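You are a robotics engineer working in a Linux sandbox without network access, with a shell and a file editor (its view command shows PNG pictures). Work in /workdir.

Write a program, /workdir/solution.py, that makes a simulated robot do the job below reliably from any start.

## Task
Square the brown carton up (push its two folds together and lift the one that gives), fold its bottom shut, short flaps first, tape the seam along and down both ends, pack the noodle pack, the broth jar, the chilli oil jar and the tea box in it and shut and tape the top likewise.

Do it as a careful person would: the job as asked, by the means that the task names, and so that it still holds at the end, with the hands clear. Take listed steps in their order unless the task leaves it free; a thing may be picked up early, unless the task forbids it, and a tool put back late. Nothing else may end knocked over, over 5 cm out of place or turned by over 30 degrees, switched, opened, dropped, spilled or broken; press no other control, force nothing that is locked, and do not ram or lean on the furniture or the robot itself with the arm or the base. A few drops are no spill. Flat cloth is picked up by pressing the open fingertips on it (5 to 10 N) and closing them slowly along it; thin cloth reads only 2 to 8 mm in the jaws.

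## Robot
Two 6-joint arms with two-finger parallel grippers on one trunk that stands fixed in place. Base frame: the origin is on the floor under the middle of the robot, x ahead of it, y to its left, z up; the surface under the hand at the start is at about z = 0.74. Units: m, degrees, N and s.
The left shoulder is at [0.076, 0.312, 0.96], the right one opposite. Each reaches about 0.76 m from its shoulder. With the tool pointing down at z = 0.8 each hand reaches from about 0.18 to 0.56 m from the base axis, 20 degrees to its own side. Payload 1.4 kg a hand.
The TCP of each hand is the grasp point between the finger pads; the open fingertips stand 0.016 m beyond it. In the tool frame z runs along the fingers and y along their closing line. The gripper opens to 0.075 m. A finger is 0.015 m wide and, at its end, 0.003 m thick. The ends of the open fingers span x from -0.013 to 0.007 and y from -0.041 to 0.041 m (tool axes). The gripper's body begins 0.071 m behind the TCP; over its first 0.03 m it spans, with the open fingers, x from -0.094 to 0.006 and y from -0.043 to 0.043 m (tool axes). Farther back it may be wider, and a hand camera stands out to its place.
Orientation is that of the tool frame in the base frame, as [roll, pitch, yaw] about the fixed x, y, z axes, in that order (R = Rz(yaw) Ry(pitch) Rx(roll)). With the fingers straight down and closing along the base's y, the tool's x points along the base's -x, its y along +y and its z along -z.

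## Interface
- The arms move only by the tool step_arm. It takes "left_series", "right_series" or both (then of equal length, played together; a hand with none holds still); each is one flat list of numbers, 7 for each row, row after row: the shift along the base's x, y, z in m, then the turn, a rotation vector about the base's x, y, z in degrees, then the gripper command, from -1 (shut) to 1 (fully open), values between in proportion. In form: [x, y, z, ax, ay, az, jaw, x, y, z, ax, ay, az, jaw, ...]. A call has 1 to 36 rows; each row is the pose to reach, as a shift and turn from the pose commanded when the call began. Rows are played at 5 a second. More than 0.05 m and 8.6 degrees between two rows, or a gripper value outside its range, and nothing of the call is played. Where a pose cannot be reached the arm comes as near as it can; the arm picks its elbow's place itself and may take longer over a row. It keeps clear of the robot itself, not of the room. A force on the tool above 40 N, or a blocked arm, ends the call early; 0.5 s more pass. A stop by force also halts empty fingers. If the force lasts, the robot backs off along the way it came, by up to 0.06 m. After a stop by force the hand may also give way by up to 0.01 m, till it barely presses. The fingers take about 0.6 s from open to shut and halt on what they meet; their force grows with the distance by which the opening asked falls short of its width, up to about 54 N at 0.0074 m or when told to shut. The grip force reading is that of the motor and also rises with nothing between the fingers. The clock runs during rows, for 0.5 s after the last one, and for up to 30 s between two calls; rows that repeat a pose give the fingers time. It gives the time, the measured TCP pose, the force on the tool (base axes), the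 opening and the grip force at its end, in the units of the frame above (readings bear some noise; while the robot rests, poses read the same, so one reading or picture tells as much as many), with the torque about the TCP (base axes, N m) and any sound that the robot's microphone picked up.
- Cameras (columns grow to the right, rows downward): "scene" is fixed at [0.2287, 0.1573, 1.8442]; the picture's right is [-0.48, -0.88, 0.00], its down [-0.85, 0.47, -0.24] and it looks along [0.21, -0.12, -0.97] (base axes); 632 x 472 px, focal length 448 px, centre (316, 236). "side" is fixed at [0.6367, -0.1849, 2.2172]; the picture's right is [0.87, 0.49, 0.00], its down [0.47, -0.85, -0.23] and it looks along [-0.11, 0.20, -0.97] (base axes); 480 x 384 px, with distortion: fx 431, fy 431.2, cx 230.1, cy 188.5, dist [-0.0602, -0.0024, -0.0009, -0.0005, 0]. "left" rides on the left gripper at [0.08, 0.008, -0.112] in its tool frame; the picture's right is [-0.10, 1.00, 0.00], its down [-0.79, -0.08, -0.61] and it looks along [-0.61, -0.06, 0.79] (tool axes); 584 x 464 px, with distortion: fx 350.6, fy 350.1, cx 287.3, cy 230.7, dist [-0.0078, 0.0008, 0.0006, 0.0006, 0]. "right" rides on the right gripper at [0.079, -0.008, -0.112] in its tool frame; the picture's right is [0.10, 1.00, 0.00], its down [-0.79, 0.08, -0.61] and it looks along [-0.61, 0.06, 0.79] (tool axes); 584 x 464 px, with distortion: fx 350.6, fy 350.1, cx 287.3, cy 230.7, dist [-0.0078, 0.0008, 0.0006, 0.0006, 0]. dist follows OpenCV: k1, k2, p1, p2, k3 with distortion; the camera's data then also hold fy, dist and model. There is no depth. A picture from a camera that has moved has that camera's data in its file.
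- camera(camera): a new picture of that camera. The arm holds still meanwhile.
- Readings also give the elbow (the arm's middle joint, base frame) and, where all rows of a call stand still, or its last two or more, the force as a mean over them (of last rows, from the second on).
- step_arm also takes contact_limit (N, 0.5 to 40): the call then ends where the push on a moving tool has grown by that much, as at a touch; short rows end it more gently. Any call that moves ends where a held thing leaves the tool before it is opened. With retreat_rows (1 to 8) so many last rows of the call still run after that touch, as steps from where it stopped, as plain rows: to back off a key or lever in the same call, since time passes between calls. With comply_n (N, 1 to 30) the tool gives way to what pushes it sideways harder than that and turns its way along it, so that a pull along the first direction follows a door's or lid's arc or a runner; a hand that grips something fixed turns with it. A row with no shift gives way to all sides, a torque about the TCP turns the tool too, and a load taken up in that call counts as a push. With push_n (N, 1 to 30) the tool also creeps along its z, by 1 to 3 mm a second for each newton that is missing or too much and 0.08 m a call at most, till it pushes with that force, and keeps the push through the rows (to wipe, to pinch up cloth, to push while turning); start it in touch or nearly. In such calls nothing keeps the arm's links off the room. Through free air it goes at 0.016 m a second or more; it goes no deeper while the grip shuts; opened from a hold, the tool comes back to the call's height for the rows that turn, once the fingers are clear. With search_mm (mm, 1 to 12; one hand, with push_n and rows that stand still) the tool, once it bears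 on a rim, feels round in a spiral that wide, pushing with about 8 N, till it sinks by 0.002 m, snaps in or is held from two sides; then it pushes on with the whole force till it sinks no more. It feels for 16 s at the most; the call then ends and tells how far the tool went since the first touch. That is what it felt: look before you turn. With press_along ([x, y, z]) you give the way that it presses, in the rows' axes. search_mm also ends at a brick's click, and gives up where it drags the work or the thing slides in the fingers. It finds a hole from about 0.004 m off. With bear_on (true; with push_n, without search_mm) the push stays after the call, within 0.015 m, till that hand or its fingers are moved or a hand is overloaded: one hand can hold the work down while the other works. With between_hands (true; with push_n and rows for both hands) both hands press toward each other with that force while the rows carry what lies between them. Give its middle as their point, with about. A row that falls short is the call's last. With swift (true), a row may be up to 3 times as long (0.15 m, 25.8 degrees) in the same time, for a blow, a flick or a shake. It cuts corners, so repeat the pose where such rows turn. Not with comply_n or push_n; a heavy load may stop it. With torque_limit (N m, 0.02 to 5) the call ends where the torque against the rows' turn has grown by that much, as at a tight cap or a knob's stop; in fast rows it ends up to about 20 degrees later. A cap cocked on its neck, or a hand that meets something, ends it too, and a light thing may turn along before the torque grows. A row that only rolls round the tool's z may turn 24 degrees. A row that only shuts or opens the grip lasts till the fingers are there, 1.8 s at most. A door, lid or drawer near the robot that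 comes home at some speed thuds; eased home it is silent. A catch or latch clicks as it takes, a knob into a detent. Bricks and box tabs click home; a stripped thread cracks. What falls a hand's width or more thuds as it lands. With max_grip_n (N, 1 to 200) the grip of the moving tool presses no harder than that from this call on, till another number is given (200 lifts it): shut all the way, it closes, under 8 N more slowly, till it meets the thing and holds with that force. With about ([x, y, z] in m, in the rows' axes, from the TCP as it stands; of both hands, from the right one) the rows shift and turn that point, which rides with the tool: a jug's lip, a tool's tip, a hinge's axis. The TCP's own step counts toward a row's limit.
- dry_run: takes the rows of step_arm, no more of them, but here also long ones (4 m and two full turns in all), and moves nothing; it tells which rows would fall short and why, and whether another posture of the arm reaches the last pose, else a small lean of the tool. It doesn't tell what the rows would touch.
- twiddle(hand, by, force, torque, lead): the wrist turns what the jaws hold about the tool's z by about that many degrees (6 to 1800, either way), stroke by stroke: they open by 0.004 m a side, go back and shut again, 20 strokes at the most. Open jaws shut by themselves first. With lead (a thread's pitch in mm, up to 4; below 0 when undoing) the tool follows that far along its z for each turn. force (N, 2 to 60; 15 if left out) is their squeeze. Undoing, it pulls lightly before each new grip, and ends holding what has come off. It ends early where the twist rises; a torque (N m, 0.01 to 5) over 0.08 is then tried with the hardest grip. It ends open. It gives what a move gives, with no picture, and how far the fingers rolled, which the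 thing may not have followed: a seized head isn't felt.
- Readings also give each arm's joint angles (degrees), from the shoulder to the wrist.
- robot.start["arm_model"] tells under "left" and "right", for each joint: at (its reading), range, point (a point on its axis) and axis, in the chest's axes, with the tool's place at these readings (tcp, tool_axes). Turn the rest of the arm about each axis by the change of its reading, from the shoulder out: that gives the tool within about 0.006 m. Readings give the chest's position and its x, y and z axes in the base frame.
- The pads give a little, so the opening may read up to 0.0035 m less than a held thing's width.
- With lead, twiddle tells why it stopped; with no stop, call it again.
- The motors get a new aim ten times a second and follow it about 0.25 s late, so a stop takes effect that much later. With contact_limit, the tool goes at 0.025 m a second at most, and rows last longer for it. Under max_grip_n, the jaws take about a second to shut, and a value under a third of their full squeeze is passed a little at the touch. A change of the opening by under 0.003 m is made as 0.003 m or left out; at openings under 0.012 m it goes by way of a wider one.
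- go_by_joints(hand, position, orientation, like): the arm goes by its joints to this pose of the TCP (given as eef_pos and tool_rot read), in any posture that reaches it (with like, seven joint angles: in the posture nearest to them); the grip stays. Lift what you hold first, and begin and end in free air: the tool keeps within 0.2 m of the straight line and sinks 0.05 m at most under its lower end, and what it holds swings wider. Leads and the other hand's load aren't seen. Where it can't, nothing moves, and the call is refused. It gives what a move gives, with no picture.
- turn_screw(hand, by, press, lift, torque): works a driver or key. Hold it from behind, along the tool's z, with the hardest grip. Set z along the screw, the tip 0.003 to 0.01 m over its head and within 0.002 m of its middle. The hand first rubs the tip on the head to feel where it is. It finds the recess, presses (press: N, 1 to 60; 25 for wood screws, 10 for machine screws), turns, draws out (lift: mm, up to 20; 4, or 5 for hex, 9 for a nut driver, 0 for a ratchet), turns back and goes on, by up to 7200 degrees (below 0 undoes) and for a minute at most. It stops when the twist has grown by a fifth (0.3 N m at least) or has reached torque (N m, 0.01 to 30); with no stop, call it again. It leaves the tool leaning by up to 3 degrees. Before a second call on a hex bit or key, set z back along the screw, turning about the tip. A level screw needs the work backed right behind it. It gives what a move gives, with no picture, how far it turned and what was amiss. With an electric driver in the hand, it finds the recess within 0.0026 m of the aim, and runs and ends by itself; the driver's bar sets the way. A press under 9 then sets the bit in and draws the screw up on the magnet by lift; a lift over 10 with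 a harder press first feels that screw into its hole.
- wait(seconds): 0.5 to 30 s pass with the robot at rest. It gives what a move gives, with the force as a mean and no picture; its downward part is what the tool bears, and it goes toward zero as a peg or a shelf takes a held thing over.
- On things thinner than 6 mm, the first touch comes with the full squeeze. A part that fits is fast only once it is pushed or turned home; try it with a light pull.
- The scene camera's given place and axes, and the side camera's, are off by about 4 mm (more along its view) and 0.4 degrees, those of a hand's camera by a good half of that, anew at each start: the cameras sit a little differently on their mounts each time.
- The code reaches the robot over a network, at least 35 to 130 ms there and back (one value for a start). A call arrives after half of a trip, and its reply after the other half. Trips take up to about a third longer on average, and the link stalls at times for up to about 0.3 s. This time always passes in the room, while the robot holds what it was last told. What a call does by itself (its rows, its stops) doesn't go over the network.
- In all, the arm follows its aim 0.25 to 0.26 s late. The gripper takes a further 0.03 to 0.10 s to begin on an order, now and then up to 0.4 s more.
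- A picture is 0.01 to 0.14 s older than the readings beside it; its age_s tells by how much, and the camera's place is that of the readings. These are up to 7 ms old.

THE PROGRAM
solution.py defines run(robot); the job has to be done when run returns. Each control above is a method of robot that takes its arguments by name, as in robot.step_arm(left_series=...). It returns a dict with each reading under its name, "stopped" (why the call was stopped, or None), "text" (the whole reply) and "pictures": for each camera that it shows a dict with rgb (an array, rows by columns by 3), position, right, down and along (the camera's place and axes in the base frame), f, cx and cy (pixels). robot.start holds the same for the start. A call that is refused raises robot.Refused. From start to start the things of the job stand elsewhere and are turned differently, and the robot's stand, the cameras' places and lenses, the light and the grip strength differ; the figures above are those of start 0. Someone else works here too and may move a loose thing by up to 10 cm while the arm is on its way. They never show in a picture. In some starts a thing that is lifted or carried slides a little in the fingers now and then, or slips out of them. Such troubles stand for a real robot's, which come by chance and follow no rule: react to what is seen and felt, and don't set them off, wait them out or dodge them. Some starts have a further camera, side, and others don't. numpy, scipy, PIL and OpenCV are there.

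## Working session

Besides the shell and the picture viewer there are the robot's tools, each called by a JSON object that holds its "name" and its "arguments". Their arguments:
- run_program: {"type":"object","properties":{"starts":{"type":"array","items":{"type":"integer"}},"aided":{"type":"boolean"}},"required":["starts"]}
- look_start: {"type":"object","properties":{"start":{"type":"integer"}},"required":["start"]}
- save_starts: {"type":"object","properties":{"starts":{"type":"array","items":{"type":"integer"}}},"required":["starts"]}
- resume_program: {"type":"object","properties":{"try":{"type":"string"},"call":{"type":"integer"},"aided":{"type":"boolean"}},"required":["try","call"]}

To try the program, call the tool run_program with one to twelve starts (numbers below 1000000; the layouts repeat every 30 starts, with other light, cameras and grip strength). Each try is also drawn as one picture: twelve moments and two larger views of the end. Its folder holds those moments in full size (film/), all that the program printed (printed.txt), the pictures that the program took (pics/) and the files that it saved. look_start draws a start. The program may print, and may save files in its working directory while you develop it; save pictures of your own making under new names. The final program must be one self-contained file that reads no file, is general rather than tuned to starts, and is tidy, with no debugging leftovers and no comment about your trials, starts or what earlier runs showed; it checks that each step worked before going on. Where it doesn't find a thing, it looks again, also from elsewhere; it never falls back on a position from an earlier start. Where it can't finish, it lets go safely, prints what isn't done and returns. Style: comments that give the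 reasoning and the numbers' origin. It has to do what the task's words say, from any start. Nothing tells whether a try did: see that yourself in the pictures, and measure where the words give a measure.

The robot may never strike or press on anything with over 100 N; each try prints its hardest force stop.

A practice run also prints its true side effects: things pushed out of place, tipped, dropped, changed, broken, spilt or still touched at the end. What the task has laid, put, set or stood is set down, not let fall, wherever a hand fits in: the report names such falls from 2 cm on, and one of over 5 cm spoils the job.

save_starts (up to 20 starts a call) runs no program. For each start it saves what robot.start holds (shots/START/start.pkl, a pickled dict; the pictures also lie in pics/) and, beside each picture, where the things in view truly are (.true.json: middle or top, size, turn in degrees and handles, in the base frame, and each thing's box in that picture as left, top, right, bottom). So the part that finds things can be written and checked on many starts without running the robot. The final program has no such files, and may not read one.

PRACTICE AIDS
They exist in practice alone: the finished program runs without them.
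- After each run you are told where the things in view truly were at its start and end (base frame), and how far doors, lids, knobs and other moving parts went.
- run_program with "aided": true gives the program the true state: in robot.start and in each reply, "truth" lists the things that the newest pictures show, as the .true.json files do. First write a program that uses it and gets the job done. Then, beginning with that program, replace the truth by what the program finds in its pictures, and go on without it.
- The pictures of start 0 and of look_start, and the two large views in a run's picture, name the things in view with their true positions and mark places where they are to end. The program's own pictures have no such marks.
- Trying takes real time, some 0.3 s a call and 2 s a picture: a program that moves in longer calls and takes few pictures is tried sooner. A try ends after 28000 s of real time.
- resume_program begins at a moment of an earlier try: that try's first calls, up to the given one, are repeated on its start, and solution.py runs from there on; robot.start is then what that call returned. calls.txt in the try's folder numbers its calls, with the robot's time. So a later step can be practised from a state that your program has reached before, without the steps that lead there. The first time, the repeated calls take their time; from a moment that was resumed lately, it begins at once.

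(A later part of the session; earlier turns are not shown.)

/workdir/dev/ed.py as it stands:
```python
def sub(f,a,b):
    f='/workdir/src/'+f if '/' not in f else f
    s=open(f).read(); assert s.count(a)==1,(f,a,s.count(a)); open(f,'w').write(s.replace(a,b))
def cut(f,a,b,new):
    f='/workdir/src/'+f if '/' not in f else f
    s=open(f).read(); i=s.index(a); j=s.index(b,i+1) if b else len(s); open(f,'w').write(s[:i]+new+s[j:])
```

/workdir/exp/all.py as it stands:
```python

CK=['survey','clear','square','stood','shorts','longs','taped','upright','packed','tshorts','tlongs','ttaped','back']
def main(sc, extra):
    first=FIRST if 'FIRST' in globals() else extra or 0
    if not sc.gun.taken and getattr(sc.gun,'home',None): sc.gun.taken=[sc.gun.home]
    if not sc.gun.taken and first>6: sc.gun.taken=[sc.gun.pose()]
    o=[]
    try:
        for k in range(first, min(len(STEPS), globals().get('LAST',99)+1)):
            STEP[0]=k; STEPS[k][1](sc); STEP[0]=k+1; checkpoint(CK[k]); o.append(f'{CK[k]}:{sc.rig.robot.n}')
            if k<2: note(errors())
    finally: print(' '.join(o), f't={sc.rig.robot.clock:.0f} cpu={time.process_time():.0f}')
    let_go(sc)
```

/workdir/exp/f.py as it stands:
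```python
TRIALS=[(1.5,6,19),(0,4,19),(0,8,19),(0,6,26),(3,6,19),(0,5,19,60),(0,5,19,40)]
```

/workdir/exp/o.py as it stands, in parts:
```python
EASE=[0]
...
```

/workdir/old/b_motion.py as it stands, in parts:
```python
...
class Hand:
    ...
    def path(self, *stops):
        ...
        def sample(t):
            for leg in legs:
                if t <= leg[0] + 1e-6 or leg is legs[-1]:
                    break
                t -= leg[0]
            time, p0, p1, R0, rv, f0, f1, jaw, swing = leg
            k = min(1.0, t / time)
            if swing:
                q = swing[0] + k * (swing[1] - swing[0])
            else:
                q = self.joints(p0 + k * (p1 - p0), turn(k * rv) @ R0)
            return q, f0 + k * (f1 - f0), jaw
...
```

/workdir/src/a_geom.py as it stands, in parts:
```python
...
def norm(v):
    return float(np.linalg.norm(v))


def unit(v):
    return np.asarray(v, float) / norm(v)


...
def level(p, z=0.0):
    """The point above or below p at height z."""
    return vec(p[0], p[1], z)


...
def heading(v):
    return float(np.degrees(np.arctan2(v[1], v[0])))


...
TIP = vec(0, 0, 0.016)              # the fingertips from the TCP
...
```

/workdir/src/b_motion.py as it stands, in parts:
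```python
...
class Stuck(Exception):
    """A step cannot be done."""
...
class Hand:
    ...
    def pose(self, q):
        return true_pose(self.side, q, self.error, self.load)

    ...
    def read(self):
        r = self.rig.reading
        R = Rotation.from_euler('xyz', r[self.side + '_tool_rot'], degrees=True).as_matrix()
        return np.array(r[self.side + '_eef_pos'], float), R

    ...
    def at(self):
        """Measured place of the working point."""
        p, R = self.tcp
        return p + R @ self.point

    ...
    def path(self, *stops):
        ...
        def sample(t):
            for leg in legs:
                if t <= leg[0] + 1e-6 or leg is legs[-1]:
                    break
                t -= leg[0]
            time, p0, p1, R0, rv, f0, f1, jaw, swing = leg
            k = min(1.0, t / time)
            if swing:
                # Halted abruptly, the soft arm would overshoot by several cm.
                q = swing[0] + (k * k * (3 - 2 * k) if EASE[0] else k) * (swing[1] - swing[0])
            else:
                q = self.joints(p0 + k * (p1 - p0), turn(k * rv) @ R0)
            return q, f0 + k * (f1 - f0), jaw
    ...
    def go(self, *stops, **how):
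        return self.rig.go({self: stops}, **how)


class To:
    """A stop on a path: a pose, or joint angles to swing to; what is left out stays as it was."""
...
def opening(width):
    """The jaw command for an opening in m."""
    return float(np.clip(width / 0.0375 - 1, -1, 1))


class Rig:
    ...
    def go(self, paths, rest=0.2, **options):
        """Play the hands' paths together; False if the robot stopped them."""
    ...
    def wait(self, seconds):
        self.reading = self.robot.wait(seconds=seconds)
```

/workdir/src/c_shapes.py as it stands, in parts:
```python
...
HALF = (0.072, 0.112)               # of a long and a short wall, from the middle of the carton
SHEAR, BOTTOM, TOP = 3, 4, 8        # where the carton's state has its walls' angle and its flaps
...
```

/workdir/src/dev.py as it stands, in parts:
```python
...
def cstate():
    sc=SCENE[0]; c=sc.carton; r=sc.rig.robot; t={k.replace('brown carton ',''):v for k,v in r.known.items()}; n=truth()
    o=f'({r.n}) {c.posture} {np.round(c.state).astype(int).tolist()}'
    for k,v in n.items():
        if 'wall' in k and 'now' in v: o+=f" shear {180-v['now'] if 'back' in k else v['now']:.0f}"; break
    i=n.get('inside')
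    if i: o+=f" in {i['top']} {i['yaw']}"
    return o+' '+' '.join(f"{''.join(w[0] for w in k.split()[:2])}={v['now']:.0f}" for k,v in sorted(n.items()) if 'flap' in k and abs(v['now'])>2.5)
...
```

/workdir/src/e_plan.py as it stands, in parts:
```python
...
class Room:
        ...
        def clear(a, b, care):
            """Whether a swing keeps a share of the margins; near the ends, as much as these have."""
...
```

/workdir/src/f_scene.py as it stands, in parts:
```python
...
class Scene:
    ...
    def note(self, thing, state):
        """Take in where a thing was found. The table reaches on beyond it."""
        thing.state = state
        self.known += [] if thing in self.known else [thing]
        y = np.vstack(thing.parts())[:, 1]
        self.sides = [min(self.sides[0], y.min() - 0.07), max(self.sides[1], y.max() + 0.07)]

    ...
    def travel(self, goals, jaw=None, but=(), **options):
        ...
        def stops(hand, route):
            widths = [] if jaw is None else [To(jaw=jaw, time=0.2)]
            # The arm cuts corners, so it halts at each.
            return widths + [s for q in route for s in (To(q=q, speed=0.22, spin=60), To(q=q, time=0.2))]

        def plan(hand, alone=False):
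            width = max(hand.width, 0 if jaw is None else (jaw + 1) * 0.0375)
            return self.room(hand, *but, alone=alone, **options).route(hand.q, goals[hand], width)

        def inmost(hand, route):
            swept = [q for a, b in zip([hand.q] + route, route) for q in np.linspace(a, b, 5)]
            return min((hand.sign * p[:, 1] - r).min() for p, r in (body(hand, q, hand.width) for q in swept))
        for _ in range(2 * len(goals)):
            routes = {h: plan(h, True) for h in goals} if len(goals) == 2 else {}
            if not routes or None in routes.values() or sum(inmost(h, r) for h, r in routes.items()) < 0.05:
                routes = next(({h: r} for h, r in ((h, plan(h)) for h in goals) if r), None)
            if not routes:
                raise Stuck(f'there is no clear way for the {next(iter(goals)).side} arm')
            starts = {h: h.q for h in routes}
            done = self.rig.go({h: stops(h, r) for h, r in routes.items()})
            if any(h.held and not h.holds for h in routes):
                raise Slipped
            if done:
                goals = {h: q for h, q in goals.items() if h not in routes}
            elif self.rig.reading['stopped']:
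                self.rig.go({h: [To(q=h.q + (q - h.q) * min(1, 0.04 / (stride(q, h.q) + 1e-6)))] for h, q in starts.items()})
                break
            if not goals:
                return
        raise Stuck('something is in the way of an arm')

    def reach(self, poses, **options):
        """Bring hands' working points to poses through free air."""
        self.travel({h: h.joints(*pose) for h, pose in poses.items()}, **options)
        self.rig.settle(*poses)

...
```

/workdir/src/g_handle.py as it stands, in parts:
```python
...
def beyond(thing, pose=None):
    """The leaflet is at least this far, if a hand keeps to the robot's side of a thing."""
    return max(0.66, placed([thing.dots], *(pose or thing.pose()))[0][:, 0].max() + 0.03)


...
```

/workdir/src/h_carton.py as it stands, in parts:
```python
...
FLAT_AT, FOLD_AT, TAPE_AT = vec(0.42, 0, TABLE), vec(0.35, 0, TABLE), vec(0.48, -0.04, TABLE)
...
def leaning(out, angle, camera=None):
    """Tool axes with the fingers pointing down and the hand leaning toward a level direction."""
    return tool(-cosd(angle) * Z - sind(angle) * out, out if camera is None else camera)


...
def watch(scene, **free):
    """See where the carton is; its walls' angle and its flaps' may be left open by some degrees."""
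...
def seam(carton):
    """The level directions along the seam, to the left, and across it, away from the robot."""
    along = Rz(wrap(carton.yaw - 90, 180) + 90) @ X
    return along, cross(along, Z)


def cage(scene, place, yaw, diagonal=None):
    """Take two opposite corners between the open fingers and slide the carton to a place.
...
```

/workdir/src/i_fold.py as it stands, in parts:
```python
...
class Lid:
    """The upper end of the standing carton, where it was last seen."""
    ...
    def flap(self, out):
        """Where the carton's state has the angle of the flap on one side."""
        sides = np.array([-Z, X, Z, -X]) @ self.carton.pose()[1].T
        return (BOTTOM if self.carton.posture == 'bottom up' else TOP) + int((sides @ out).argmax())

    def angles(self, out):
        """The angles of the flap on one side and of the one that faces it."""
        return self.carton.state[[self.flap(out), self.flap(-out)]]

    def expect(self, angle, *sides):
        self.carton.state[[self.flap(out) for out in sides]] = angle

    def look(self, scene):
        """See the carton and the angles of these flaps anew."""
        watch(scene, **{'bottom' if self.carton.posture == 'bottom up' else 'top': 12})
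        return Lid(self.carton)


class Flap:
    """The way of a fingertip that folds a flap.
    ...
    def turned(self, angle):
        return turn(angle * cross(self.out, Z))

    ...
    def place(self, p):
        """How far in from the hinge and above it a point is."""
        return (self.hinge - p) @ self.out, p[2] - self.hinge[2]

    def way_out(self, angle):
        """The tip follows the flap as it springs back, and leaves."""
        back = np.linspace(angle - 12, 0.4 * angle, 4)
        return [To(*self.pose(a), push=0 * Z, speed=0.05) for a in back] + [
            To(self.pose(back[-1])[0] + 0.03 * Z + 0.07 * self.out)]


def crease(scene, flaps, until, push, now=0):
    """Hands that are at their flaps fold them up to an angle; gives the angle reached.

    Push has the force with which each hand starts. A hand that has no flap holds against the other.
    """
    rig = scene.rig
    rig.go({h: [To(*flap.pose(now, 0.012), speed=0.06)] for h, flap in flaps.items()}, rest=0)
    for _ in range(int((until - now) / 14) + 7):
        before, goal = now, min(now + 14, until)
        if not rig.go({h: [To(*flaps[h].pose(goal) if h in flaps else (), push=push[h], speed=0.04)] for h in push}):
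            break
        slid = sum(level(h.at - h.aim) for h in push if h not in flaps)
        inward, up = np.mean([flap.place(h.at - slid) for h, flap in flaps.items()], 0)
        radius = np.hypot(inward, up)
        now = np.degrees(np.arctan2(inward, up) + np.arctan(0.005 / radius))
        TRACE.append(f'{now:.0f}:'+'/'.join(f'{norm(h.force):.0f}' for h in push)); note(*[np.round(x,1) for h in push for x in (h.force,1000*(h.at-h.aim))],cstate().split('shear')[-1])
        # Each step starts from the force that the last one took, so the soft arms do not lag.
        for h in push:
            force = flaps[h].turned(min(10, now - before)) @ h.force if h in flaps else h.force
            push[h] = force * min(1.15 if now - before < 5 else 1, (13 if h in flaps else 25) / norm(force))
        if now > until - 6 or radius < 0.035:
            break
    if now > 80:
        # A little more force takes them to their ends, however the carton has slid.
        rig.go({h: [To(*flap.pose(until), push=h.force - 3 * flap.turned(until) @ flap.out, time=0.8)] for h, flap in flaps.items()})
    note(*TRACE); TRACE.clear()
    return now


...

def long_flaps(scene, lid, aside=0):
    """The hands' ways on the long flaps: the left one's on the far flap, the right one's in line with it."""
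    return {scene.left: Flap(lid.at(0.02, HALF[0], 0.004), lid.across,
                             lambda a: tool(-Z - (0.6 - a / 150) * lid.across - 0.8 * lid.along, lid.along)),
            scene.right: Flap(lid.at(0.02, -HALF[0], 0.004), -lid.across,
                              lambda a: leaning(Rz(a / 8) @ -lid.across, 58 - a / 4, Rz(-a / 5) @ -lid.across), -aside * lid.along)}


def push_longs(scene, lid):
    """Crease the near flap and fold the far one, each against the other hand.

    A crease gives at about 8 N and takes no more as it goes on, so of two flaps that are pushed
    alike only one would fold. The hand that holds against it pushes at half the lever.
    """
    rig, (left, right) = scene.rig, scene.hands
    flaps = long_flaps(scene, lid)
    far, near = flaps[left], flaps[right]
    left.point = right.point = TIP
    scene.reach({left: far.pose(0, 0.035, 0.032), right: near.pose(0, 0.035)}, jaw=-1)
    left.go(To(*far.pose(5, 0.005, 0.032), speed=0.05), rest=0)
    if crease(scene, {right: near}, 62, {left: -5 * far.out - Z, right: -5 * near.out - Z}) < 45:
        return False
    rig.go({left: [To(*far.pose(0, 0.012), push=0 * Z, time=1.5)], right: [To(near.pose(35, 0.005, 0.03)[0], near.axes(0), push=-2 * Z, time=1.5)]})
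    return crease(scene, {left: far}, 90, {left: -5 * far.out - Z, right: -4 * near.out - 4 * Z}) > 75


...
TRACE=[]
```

```bash
cd /workdir && python3 - <<'E'
exec(open('/workdir/dev/ed.py').read())
sub('b_motion.py',"""                # Halted abruptly, the soft arm would overshoot by several cm.
                q = swing[0] + (k * k * (3 - 2 * k) if EASE[0] else k) * (swing[1] - swing[0])
""","""                q = swing[0] + k * (swing[1] - swing[0])
""")
sub('f_scene.py',"(To(q=q, speed=0.22, spin=60), To(q=q, time=0.2))]","(To(q=q, speed=0.16 if hand.held else 0.22, spin=60), To(q=q, time=0.2))]")
sub('f_scene.py',"for _ in range(2 * len(goals)):","for _ in range(len(goals) + 2):")
sub('f_scene.py',"""for h, q in starts.items()})
                break
""","""for h, q in starts.items()})
""")
cut('i_fold.py','def crease(','def long_flaps(','''def crease(scene, flaps, until, push, now=0, slope=0):
    """Hands that are at their flaps fold them up to an angle; gives the angle, or 0 if they met nothing.

    Push has the force with which each hand starts. A hand that has no flap holds against the
    other, and what more that takes of it goes downward by a slope.
    """
    rig, first, out, load = scene.rig, dict(push), next(iter(flaps.values())).out, 0
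    rig.go({h: [To(*flap.pose(now, 0.012), speed=0.06)] for h, flap in flaps.items()}, rest=0)
    for _ in range(int((until - now) / 14) + 7):
        before, goal = now, min(now + 14, until)
        if not rig.go({h: [To(*flaps[h].pose(goal) if h in flaps else (), push=push[h], speed=0.04)] for h in push}):
            break
        slid = sum(level(h.at - h.aim) for h in push if h not in flaps)
        inward, up = np.mean([flap.place(h.at - slid) for h, flap in flaps.items()], 0)
        radius = np.hypot(inward, up)
        now = np.degrees(np.arctan2(inward, up) + np.arctan(0.005 / radius))
        load = np.mean([-h.force @ flap.turned(now) @ flap.out for h, flap in flaps.items()])
        TRACE.append(f'{now:.0f}:{load:.1f}'+''.join(f'/{h.force@out:.0f},{h.force[2]:.0f}' for h in push if h not in flaps)); note(*[np.round(x,1) for h in push for x in (h.force,1000*(h.at-h.aim))],cstate().split('shear')[-1])
        # Each step starts from the force that the last one took, so the soft arms do not lag.
        for h in push:
            if h in flaps:
                force = flaps[h].turned(min(10, now - before)) @ h.force
                push[h] = force * min(1.15 if now - before < 5 else 1, 13 / norm(force))
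            else:
                push[h] = first[h] + np.clip((h.force - first[h]) @ out, -2, 9) * (out - slope * Z)
        if now > until - (6 if load < 12 else 10) or radius < 0.035:
            break
    if now > 80:
        # A little more force takes them to their ends, however the carton has slid.
        rig.go({h: [To(*flap.pose(until), push=h.force - 3 * flap.turned(until) @ flap.out, time=0.8)] for h, flap in flaps.items()})
    note(*TRACE); TRACE.clear()
    return now if load > 1 else 0           # a crease takes 2.5 N at the least


def square_tube(scene):
    """Bring the tube to its place with its walls square or a little beyond.

    Short of square, it falls flat again at the least push.
    """
    carton = scene.carton
    for _ in range(5):
        shear = carton.state[SHEAR]
        if 87 < shear < 103 and norm(level(carton.centre - FOLD_AT)) < 0.03 and abs(heading(seam(carton)[0]) - 90) < 12:
            return
        cage(scene, FOLD_AT, 90, 1 if shear > 100 else -1)
        carton.state[SHEAR] = 90
        watch(scene, shear=10)
    raise Stuck('the carton does not stay square')


def fold_shorts(scene):
    """Both hands fold the short flaps together, so that their pushes balance.

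    A flap stays at 0.6 of the angle at which it was held for 10 s. At the bottom they go to their
    creases' end, to stay shut; at the top the goods are in the way.
    """
    carton = scene.carton
    until = 152 if carton.posture == 'bottom up' else 100
    for _ in range(3):
        square_tube(scene)
        lid = Lid(carton)
        # The hands start nearly level, where their tips have friction, and push along the
        # diagonal that squares the tube.
        aside = 0.025 * (carton.posture == 'bottom up' and carton.state[SHEAR] < 92)
        flaps = {h: Flap(lid.at(h.sign * HALF[1], -h.sign * aside, 0), h.sign * lid.along,
                         lambda a, h=h: leaning(h.sign * lid.along, np.interp(a, (0, 55, 100, 150), (70, 42, 36, 19))))
                 for h in scene.hands}
        scene.left.point = scene.right.point = TIP
        scene.reach({h: flap.pose(0, 0.035) for h, flap in flaps.items()}, jaw=opening(0.04))
        angle = crease(scene, flaps, until, {h: 3 * unit(lid.middle - flap.hinge) - 0.5 * Z for h, flap in flaps.items()})
        scene.rig.wait(10)
        note(cstate())
        scene.rig.go({h: flap.way_out(angle or until) for h, flap in flaps.items()})
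        carton.state[SHEAR] = 90    # the flaps between the walls keep them square from now on
        lid.expect(0.6 * angle, lid.along, -lid.along)
        if min(lid.look(scene).angles(lid.along)) > 40 and angle > until - 12:
            return
    raise Stuck('the short flaps do not stay folded')


''')
sub('i_fold.py',"""right: [To(near.pose(35, 0.005, 0.03)[0], near.axes(0), push=-2 * Z, time=1.5)]})
    return crease(scene, {left: far}, 90, {left: -5 * far.out - Z, right: -4 * near.out - 4 * Z}) > 75""",
"""right: [To(near.pose(33, 0.005, 0.032)[0], near.axes(0), push=0 * Z, time=1.5)]})
    return crease(scene, {left: far}, 90, {left: -5 * far.out - Z, right: -4 * near.out - 2.5 * Z}, slope=0.8) > 75""")
E
echo "FIRST=5; LAST=5" > exp/f.py; ./mk all.py,f.py 081_start2 shorts 080_start2 shorts
```

```text
resume 081_start20 187
resume 081_start22 208
resume 081_start28 164
resume 080_start2 175
```

{"name": "resume_program", "arguments": {"try": "081_start28", "call": 164, "aided": true}}

```text
start 28: the program ran to its end; ended at 448 s after 60 calls; force stops 0; side effects: none; picture: runs/083_start28/film.png
truly, at the start (base frame, m): noodle pack middle [0.497, 0.446, 0.761], turned 63.0 degrees; brown carton inside top [0.484, 0.146, 0.813], turned 165.0 degrees; broth jar middle [0.688, -0.145, 0.773], turned -163.0 degrees; chilli oil jar middle [0.721, -0.06, 0.769], turned 75.0 degrees; tea box middle [0.615, 0.413, 0.77], turned -171.0 degrees; red tape gun middle [0.529, -0.328, 0.769], turned 28.0 degrees; brown carton right bottom flap middle [0.321, 0.23, 0.744], turned to -0.0 degrees (shut 90.0, open 0.0); brown carton back bottom flap middle [0.361, 0.223, 0.751], turned to 0.0 degrees (shut 90.0, open 0.0); brown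 carton back wall middle [0.339, 0.145, 0.751], turned to 178.0 degrees (shut 90.0, open 0.0)
truly, at the end (base frame, m): brown carton middle [0.454, -0.105, 0.856], turned -29.0 degrees; noodle pack middle [0.497, 0.446, 0.761], turned 63.0 degrees; brown carton inside top [0.489, -0.042, 0.896], turned -29.0 degrees; broth jar middle [0.596, -0.336, 0.773], turned 168.0 degrees; chilli oil jar middle [0.721, -0.06, 0.769], turned 75.0 degrees; tea box middle [0.615, 0.413, 0.77], turned -171.0 degrees; red tape gun middle [0.436, -0.44, 0.769], turned -1.0 degrees; brown carton front bottom flap middle [0.468, -0.08, 0.924], turned to 53.1 degrees (shut 90.0, open 0.0); brown carton front top flap middle [0.454, -0.104, 0.775], turned to 1.5 degrees (shut 90.0, open 0.0); brown carton left bottom flap middle [0.421, -0.004, 0.893], turned to 98.4 degrees (shut 90.0, open 0.0); brown carton right bottom flap middle [0.555, -0.079, 0.893], turned to 98.7 degrees (shut 90.0, open 0.0); brown carton left wall middle [0.39, 0.013, 0.856], turned to 90.7 degrees (shut 90.0, open 0.0); brown carton right wall middle [0.586, -0.096, 0.856], turned to 90.7 degrees (shut 90.0, open 0.0); brown carton back bottom flap middle [0.508, -0.004, 0.923], turned to 53.4 degrees (shut 90.0, open 0.0)
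truly, parts that move: brown carton right bottom flap turns from 90 (shut) to 0 (open) degrees: -0 at the start, -0.1 to 162.8 on the way, 98.7 at the end; brown carton back bottom flap turns from 90 (shut) to 0 (open) degrees: 0 at the start, -15.8 to 90.9 on the way, 53.4 at the end; brown carton back wall turns from 90 (shut) to 0 (open) degrees: 178 at the start, 45 to 178 on the way, 89.3 at the end; brown carton front bottom flap turns from 90 (shut) to 0 (open) degrees: 0 at the start, 0 to 90.7 on the way, 53.1 at the end; brown carton left bottom flap turns from 90 (shut) to 0 (open) degrees: 0 at the start, 0 to 162.2 on the way, 98.4 at the end; brown carton back top flap turns from 90 (shut) to 0 (open) degrees: 0 at the start, 0 to 11.7 on the way, 1.6 at the end; brown carton left wall turns from 90 (shut) to 0 (open) degrees: 2 at the start, 2 to 135 on the way, 90.7 at the end; brown carton front top flap turns from 90 (shut) to 0 (open) degrees: 0 at the start, -1.2 to 7.2 on the way, 1.5 at the end
longs:222 t=440 cpu=4
```

```bash
cd /workdir && cat > dev/nt <<'E'
#!/bin/bash
# nt run from to : compact notes between two checkpoint names
for f in /workdir/runs/$1*/notes.txt; do echo $f | cut -d/ -f4; awk -v a="== $2 " -v b="== $3 " 'index($0,a){p=1} a=="== - "&&NR==1{p=1} index($0,b){p=0} p' $f | sed -E 's/sup [0-9.]+ n.*//; s/ +/ /g; s/\[ /[/g' | cut -c1-${W:-170} | grep -E "${G:-.}"; done
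E
chmod +x dev/nt; dev/nt 083 - longs
```

```text
083_start28
(166) bottom up [351, -5, -95, 90, 0, 91, -1, 92, 0, 0, 0, 0] shear 91 in [0.353, -0.002, 0.896] -96.0 lb=98 rb=99 
 (175) STOP stopped in row 6 (left hand): the held thing left the tool; the commanded pose is now the measured one
(178) bottom up [482, -39, -37, 90, 0, 91, -1, 92, 0, 0, 0, 0] shear 88 in [0.482, -0.036, 0.896] -37.0 lb=98 rb=99 
(187) bottom up [483, -45, -32, 90, 0, 91, -1, 92, 0, 0, 0, 0] shear 87 in [0.482, -0.041, 0.896] -31.0 lb=98 rb=99 
[-2.8 -2.9 0.6] [-3.2 -2.9 -6.2] [1.6 3. 0.4] [-0.4 0.2 -4. ] 87 in [0.481, -0.045, 0.897] -31.0 fb=14 lb=98 rb=99
[-2.9 -4.3 0.3] [4.6 8.5 -7.9] [2.8 4.7 -1.3] [-2. -3.1 -0.1] 87 in [0.487, -0.034, 0.902] -31.0 fb=14 lb=98 rb=99
[-3.5 -5.4 0.3] [4.5 8.5 -7.9] [3.9 6.6 -1.8] [-2.4 -4.4 -3.6] 87 in [0.488, -0.034, 0.902] -31.0 fb=14 lb=98 rb=99
[-4.2 -6.4 0.3] [4.2 8.2 -7.7] [4.5 7.5 -2. ] [-2.1 -0.8 -2.8] 87 in [0.488, -0.034, 0.901] -31.0 fb=19 lb=98 rb=99
[-4.7 -7.3 0.2] [3.7 7.7 -7.4] [3.9 6.4 -1.7] [-1.1 0.9 -3.3] 87 in [0.488, -0.034, 0.901] -31.0 fb=29 lb=98 rb=99
[-5.1 -6.7 0.6] [-0.5 0.6 -7. ] [4.2 7. -2.1] [-5.8 -6.2 -8.7] 87 in [0.484, -0.04, 0.898] -31.0 fb=43 lb=98 rb=99
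[-4.9 -6.3 0.6] [-0.5 0.4 -6.9] [4.8 8.3 -3.4] [-6.5 -8.8 -7.8] 87 in [0.485, -0.04, 0.896] -30.0 bt=4 fb=52 lb=98 rb=99
19:3.1/4,1 21:5.6/5,0 22:7.8/6,0 27:8.6/8,0 37:7.0/9,0 52:6.6/8,1 64:7.2/8,1
[-2.9 -3.8 0.2] [-0.9 0.5 -5.6] [1.5 2.6 -1.5] [-1.8 -0.2 -3.9] 87 in [0.479, -0.044, 0.896] -28.0 bb=8 fb=32 lb=98 rb=99
[-3.1 -5.2 -0.9] [3.9 7.5 -1. ] [2.1 3.1 -1.5] [-2.9 -1.8 -4.2] 87 in [0.478, -0.047, 0.897] -29.0 bb=10 fb=34 ft=3 lb=98 rb=99
[-3.8 -7. -1.6] [3.7 5.5 -0.5] [2.8 4.2 -2.4] [-3.4 -2.8 -4.7] 87 in [0.478, -0.049, 0.896] -29.0 bb=12 fb=36 ft=4 lb=98 rb=99
[-4.4 -8.5 -2.7] [2.6 2.3 1.3] [3.8 5.8 -3.6] [-4.2 -3.9 -6. ] 87 in [0.476, -0.052, 0.897] -29.0 bb=17 fb=40 ft=6 lb=98 rb=99
[-4.5 -8.2 -3.4] [1.3 -0. 0.2] [4.7 7.2 -5. ] [-4.4 -3.8 -6.4] 87 in [0.476, -0.052, 0.896] -29.0 bb=28 fb=40 ft=7 lb=98 rb=99
[-4.5 -6.7 -4. ] [-0.6 -3.4 -1.5] [5.5 8.5 -6.2] [-4.6 -3.6 -6.7] 87 in [0.476, -0.052, 0.896] -29.0 bb=47 fb=40 ft=7 lb=98 rb=99
[-4.4 -5.3 -4.8] [-0.4 -3.3 -0.6] [6.2 9.7 -7.4] [-4.7 -3.4 -6.8] 87 in [0.476, -0.052, 0.896] -29.0 bb=65 fb=40 ft=7 lb=98 rb=99
[-2.7 -3. -5.7] [-9.6 -10.2 -1.1] [6.4 9.9 -8. ] [-4.3 -1.5 -6.1] 87 in [0.478, -0.049, 0.896] -29.0 bb=86 fb=36 ft=4 lb=98 rb=99
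[0.3 -1.9 -8.7] [-9. -8.2 5.8] [6.1 9.6 -7.9] [-3.8 -0.6 -5.7] 87 in [0.479, -0.047, 0.896] -29.0 bb=91 bt=3 fb=34 ft=3 lb=98 rb=99
14:4.6/3,-1 18:6.1/4,-2 21:8.0/5,-2 27:9.8/7,-4 35:9.6/9,-5 49:8.3/10,-6 62:7.4/11,-7 79:6.4/12,-8 85:8.7/11,-8
[1.9 1.2 -1.2] [-5.6 4.5 -1. ] 87 in [0.48, -0.039, 0.896] -29.0 bb=91 bt=7 fb=37 lb=98 rb=99
[3. 1.4 -3. ] [-3.7 2.5 4.4] 90 in [0.488, -0.037, 0.896] -29.0 bb=91 bt=11 fb=45 lb=98 rb=99
[4.6 1.4 -5.6] [-7.2 4.8 7. ] 91 in [0.49, -0.037, 0.895] -29.0 bb=91 bt=12 fb=51 lb=98 rb=99
[5. 0. -6.6] [-5.6 6.3 2.6] 91 in [0.491, -0.037, 0.895] -29.0 bb=91 bt=12 fb=66 lb=98 rb=99
[4. -1.5 -6.4] [1.2 1.4 -0.7] 91 in [0.491, -0.038, 0.896] -29.0 bb=91 bt=11 fb=85 lb=98 rb=99
45:2.3 56:4.0 63:6.7 75:7.0 90:6.4
(219) bottom up [483, -45, -32, 90, 0, 91, -1, 92, 0, 0, 0, 0] shear 91 in [0.49, -0.04, 0.896] -29.0 bb=91 bt=10 fb=91 lb=98 rb=99
(222) bottom up [488, -43, -29, 90, 64, 93, 60, 89, 0, 0, 0, 0] shear 91 in [0.489, -0.042, 0.896] -29.0 bb=53 fb=53 lb=98 rb=99 
```

```bash
cd /workdir && python3 - <<'E'
exec(open('/workdir/dev/ed.py').read())
sub('i_fold.py',"1.15 if now - before < 5 else 1, 13 / norm(force))","1.15 if now - before < 5 else 1, 14 / norm(force))")
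E
./mk all.py
```

```text
(no output)
```

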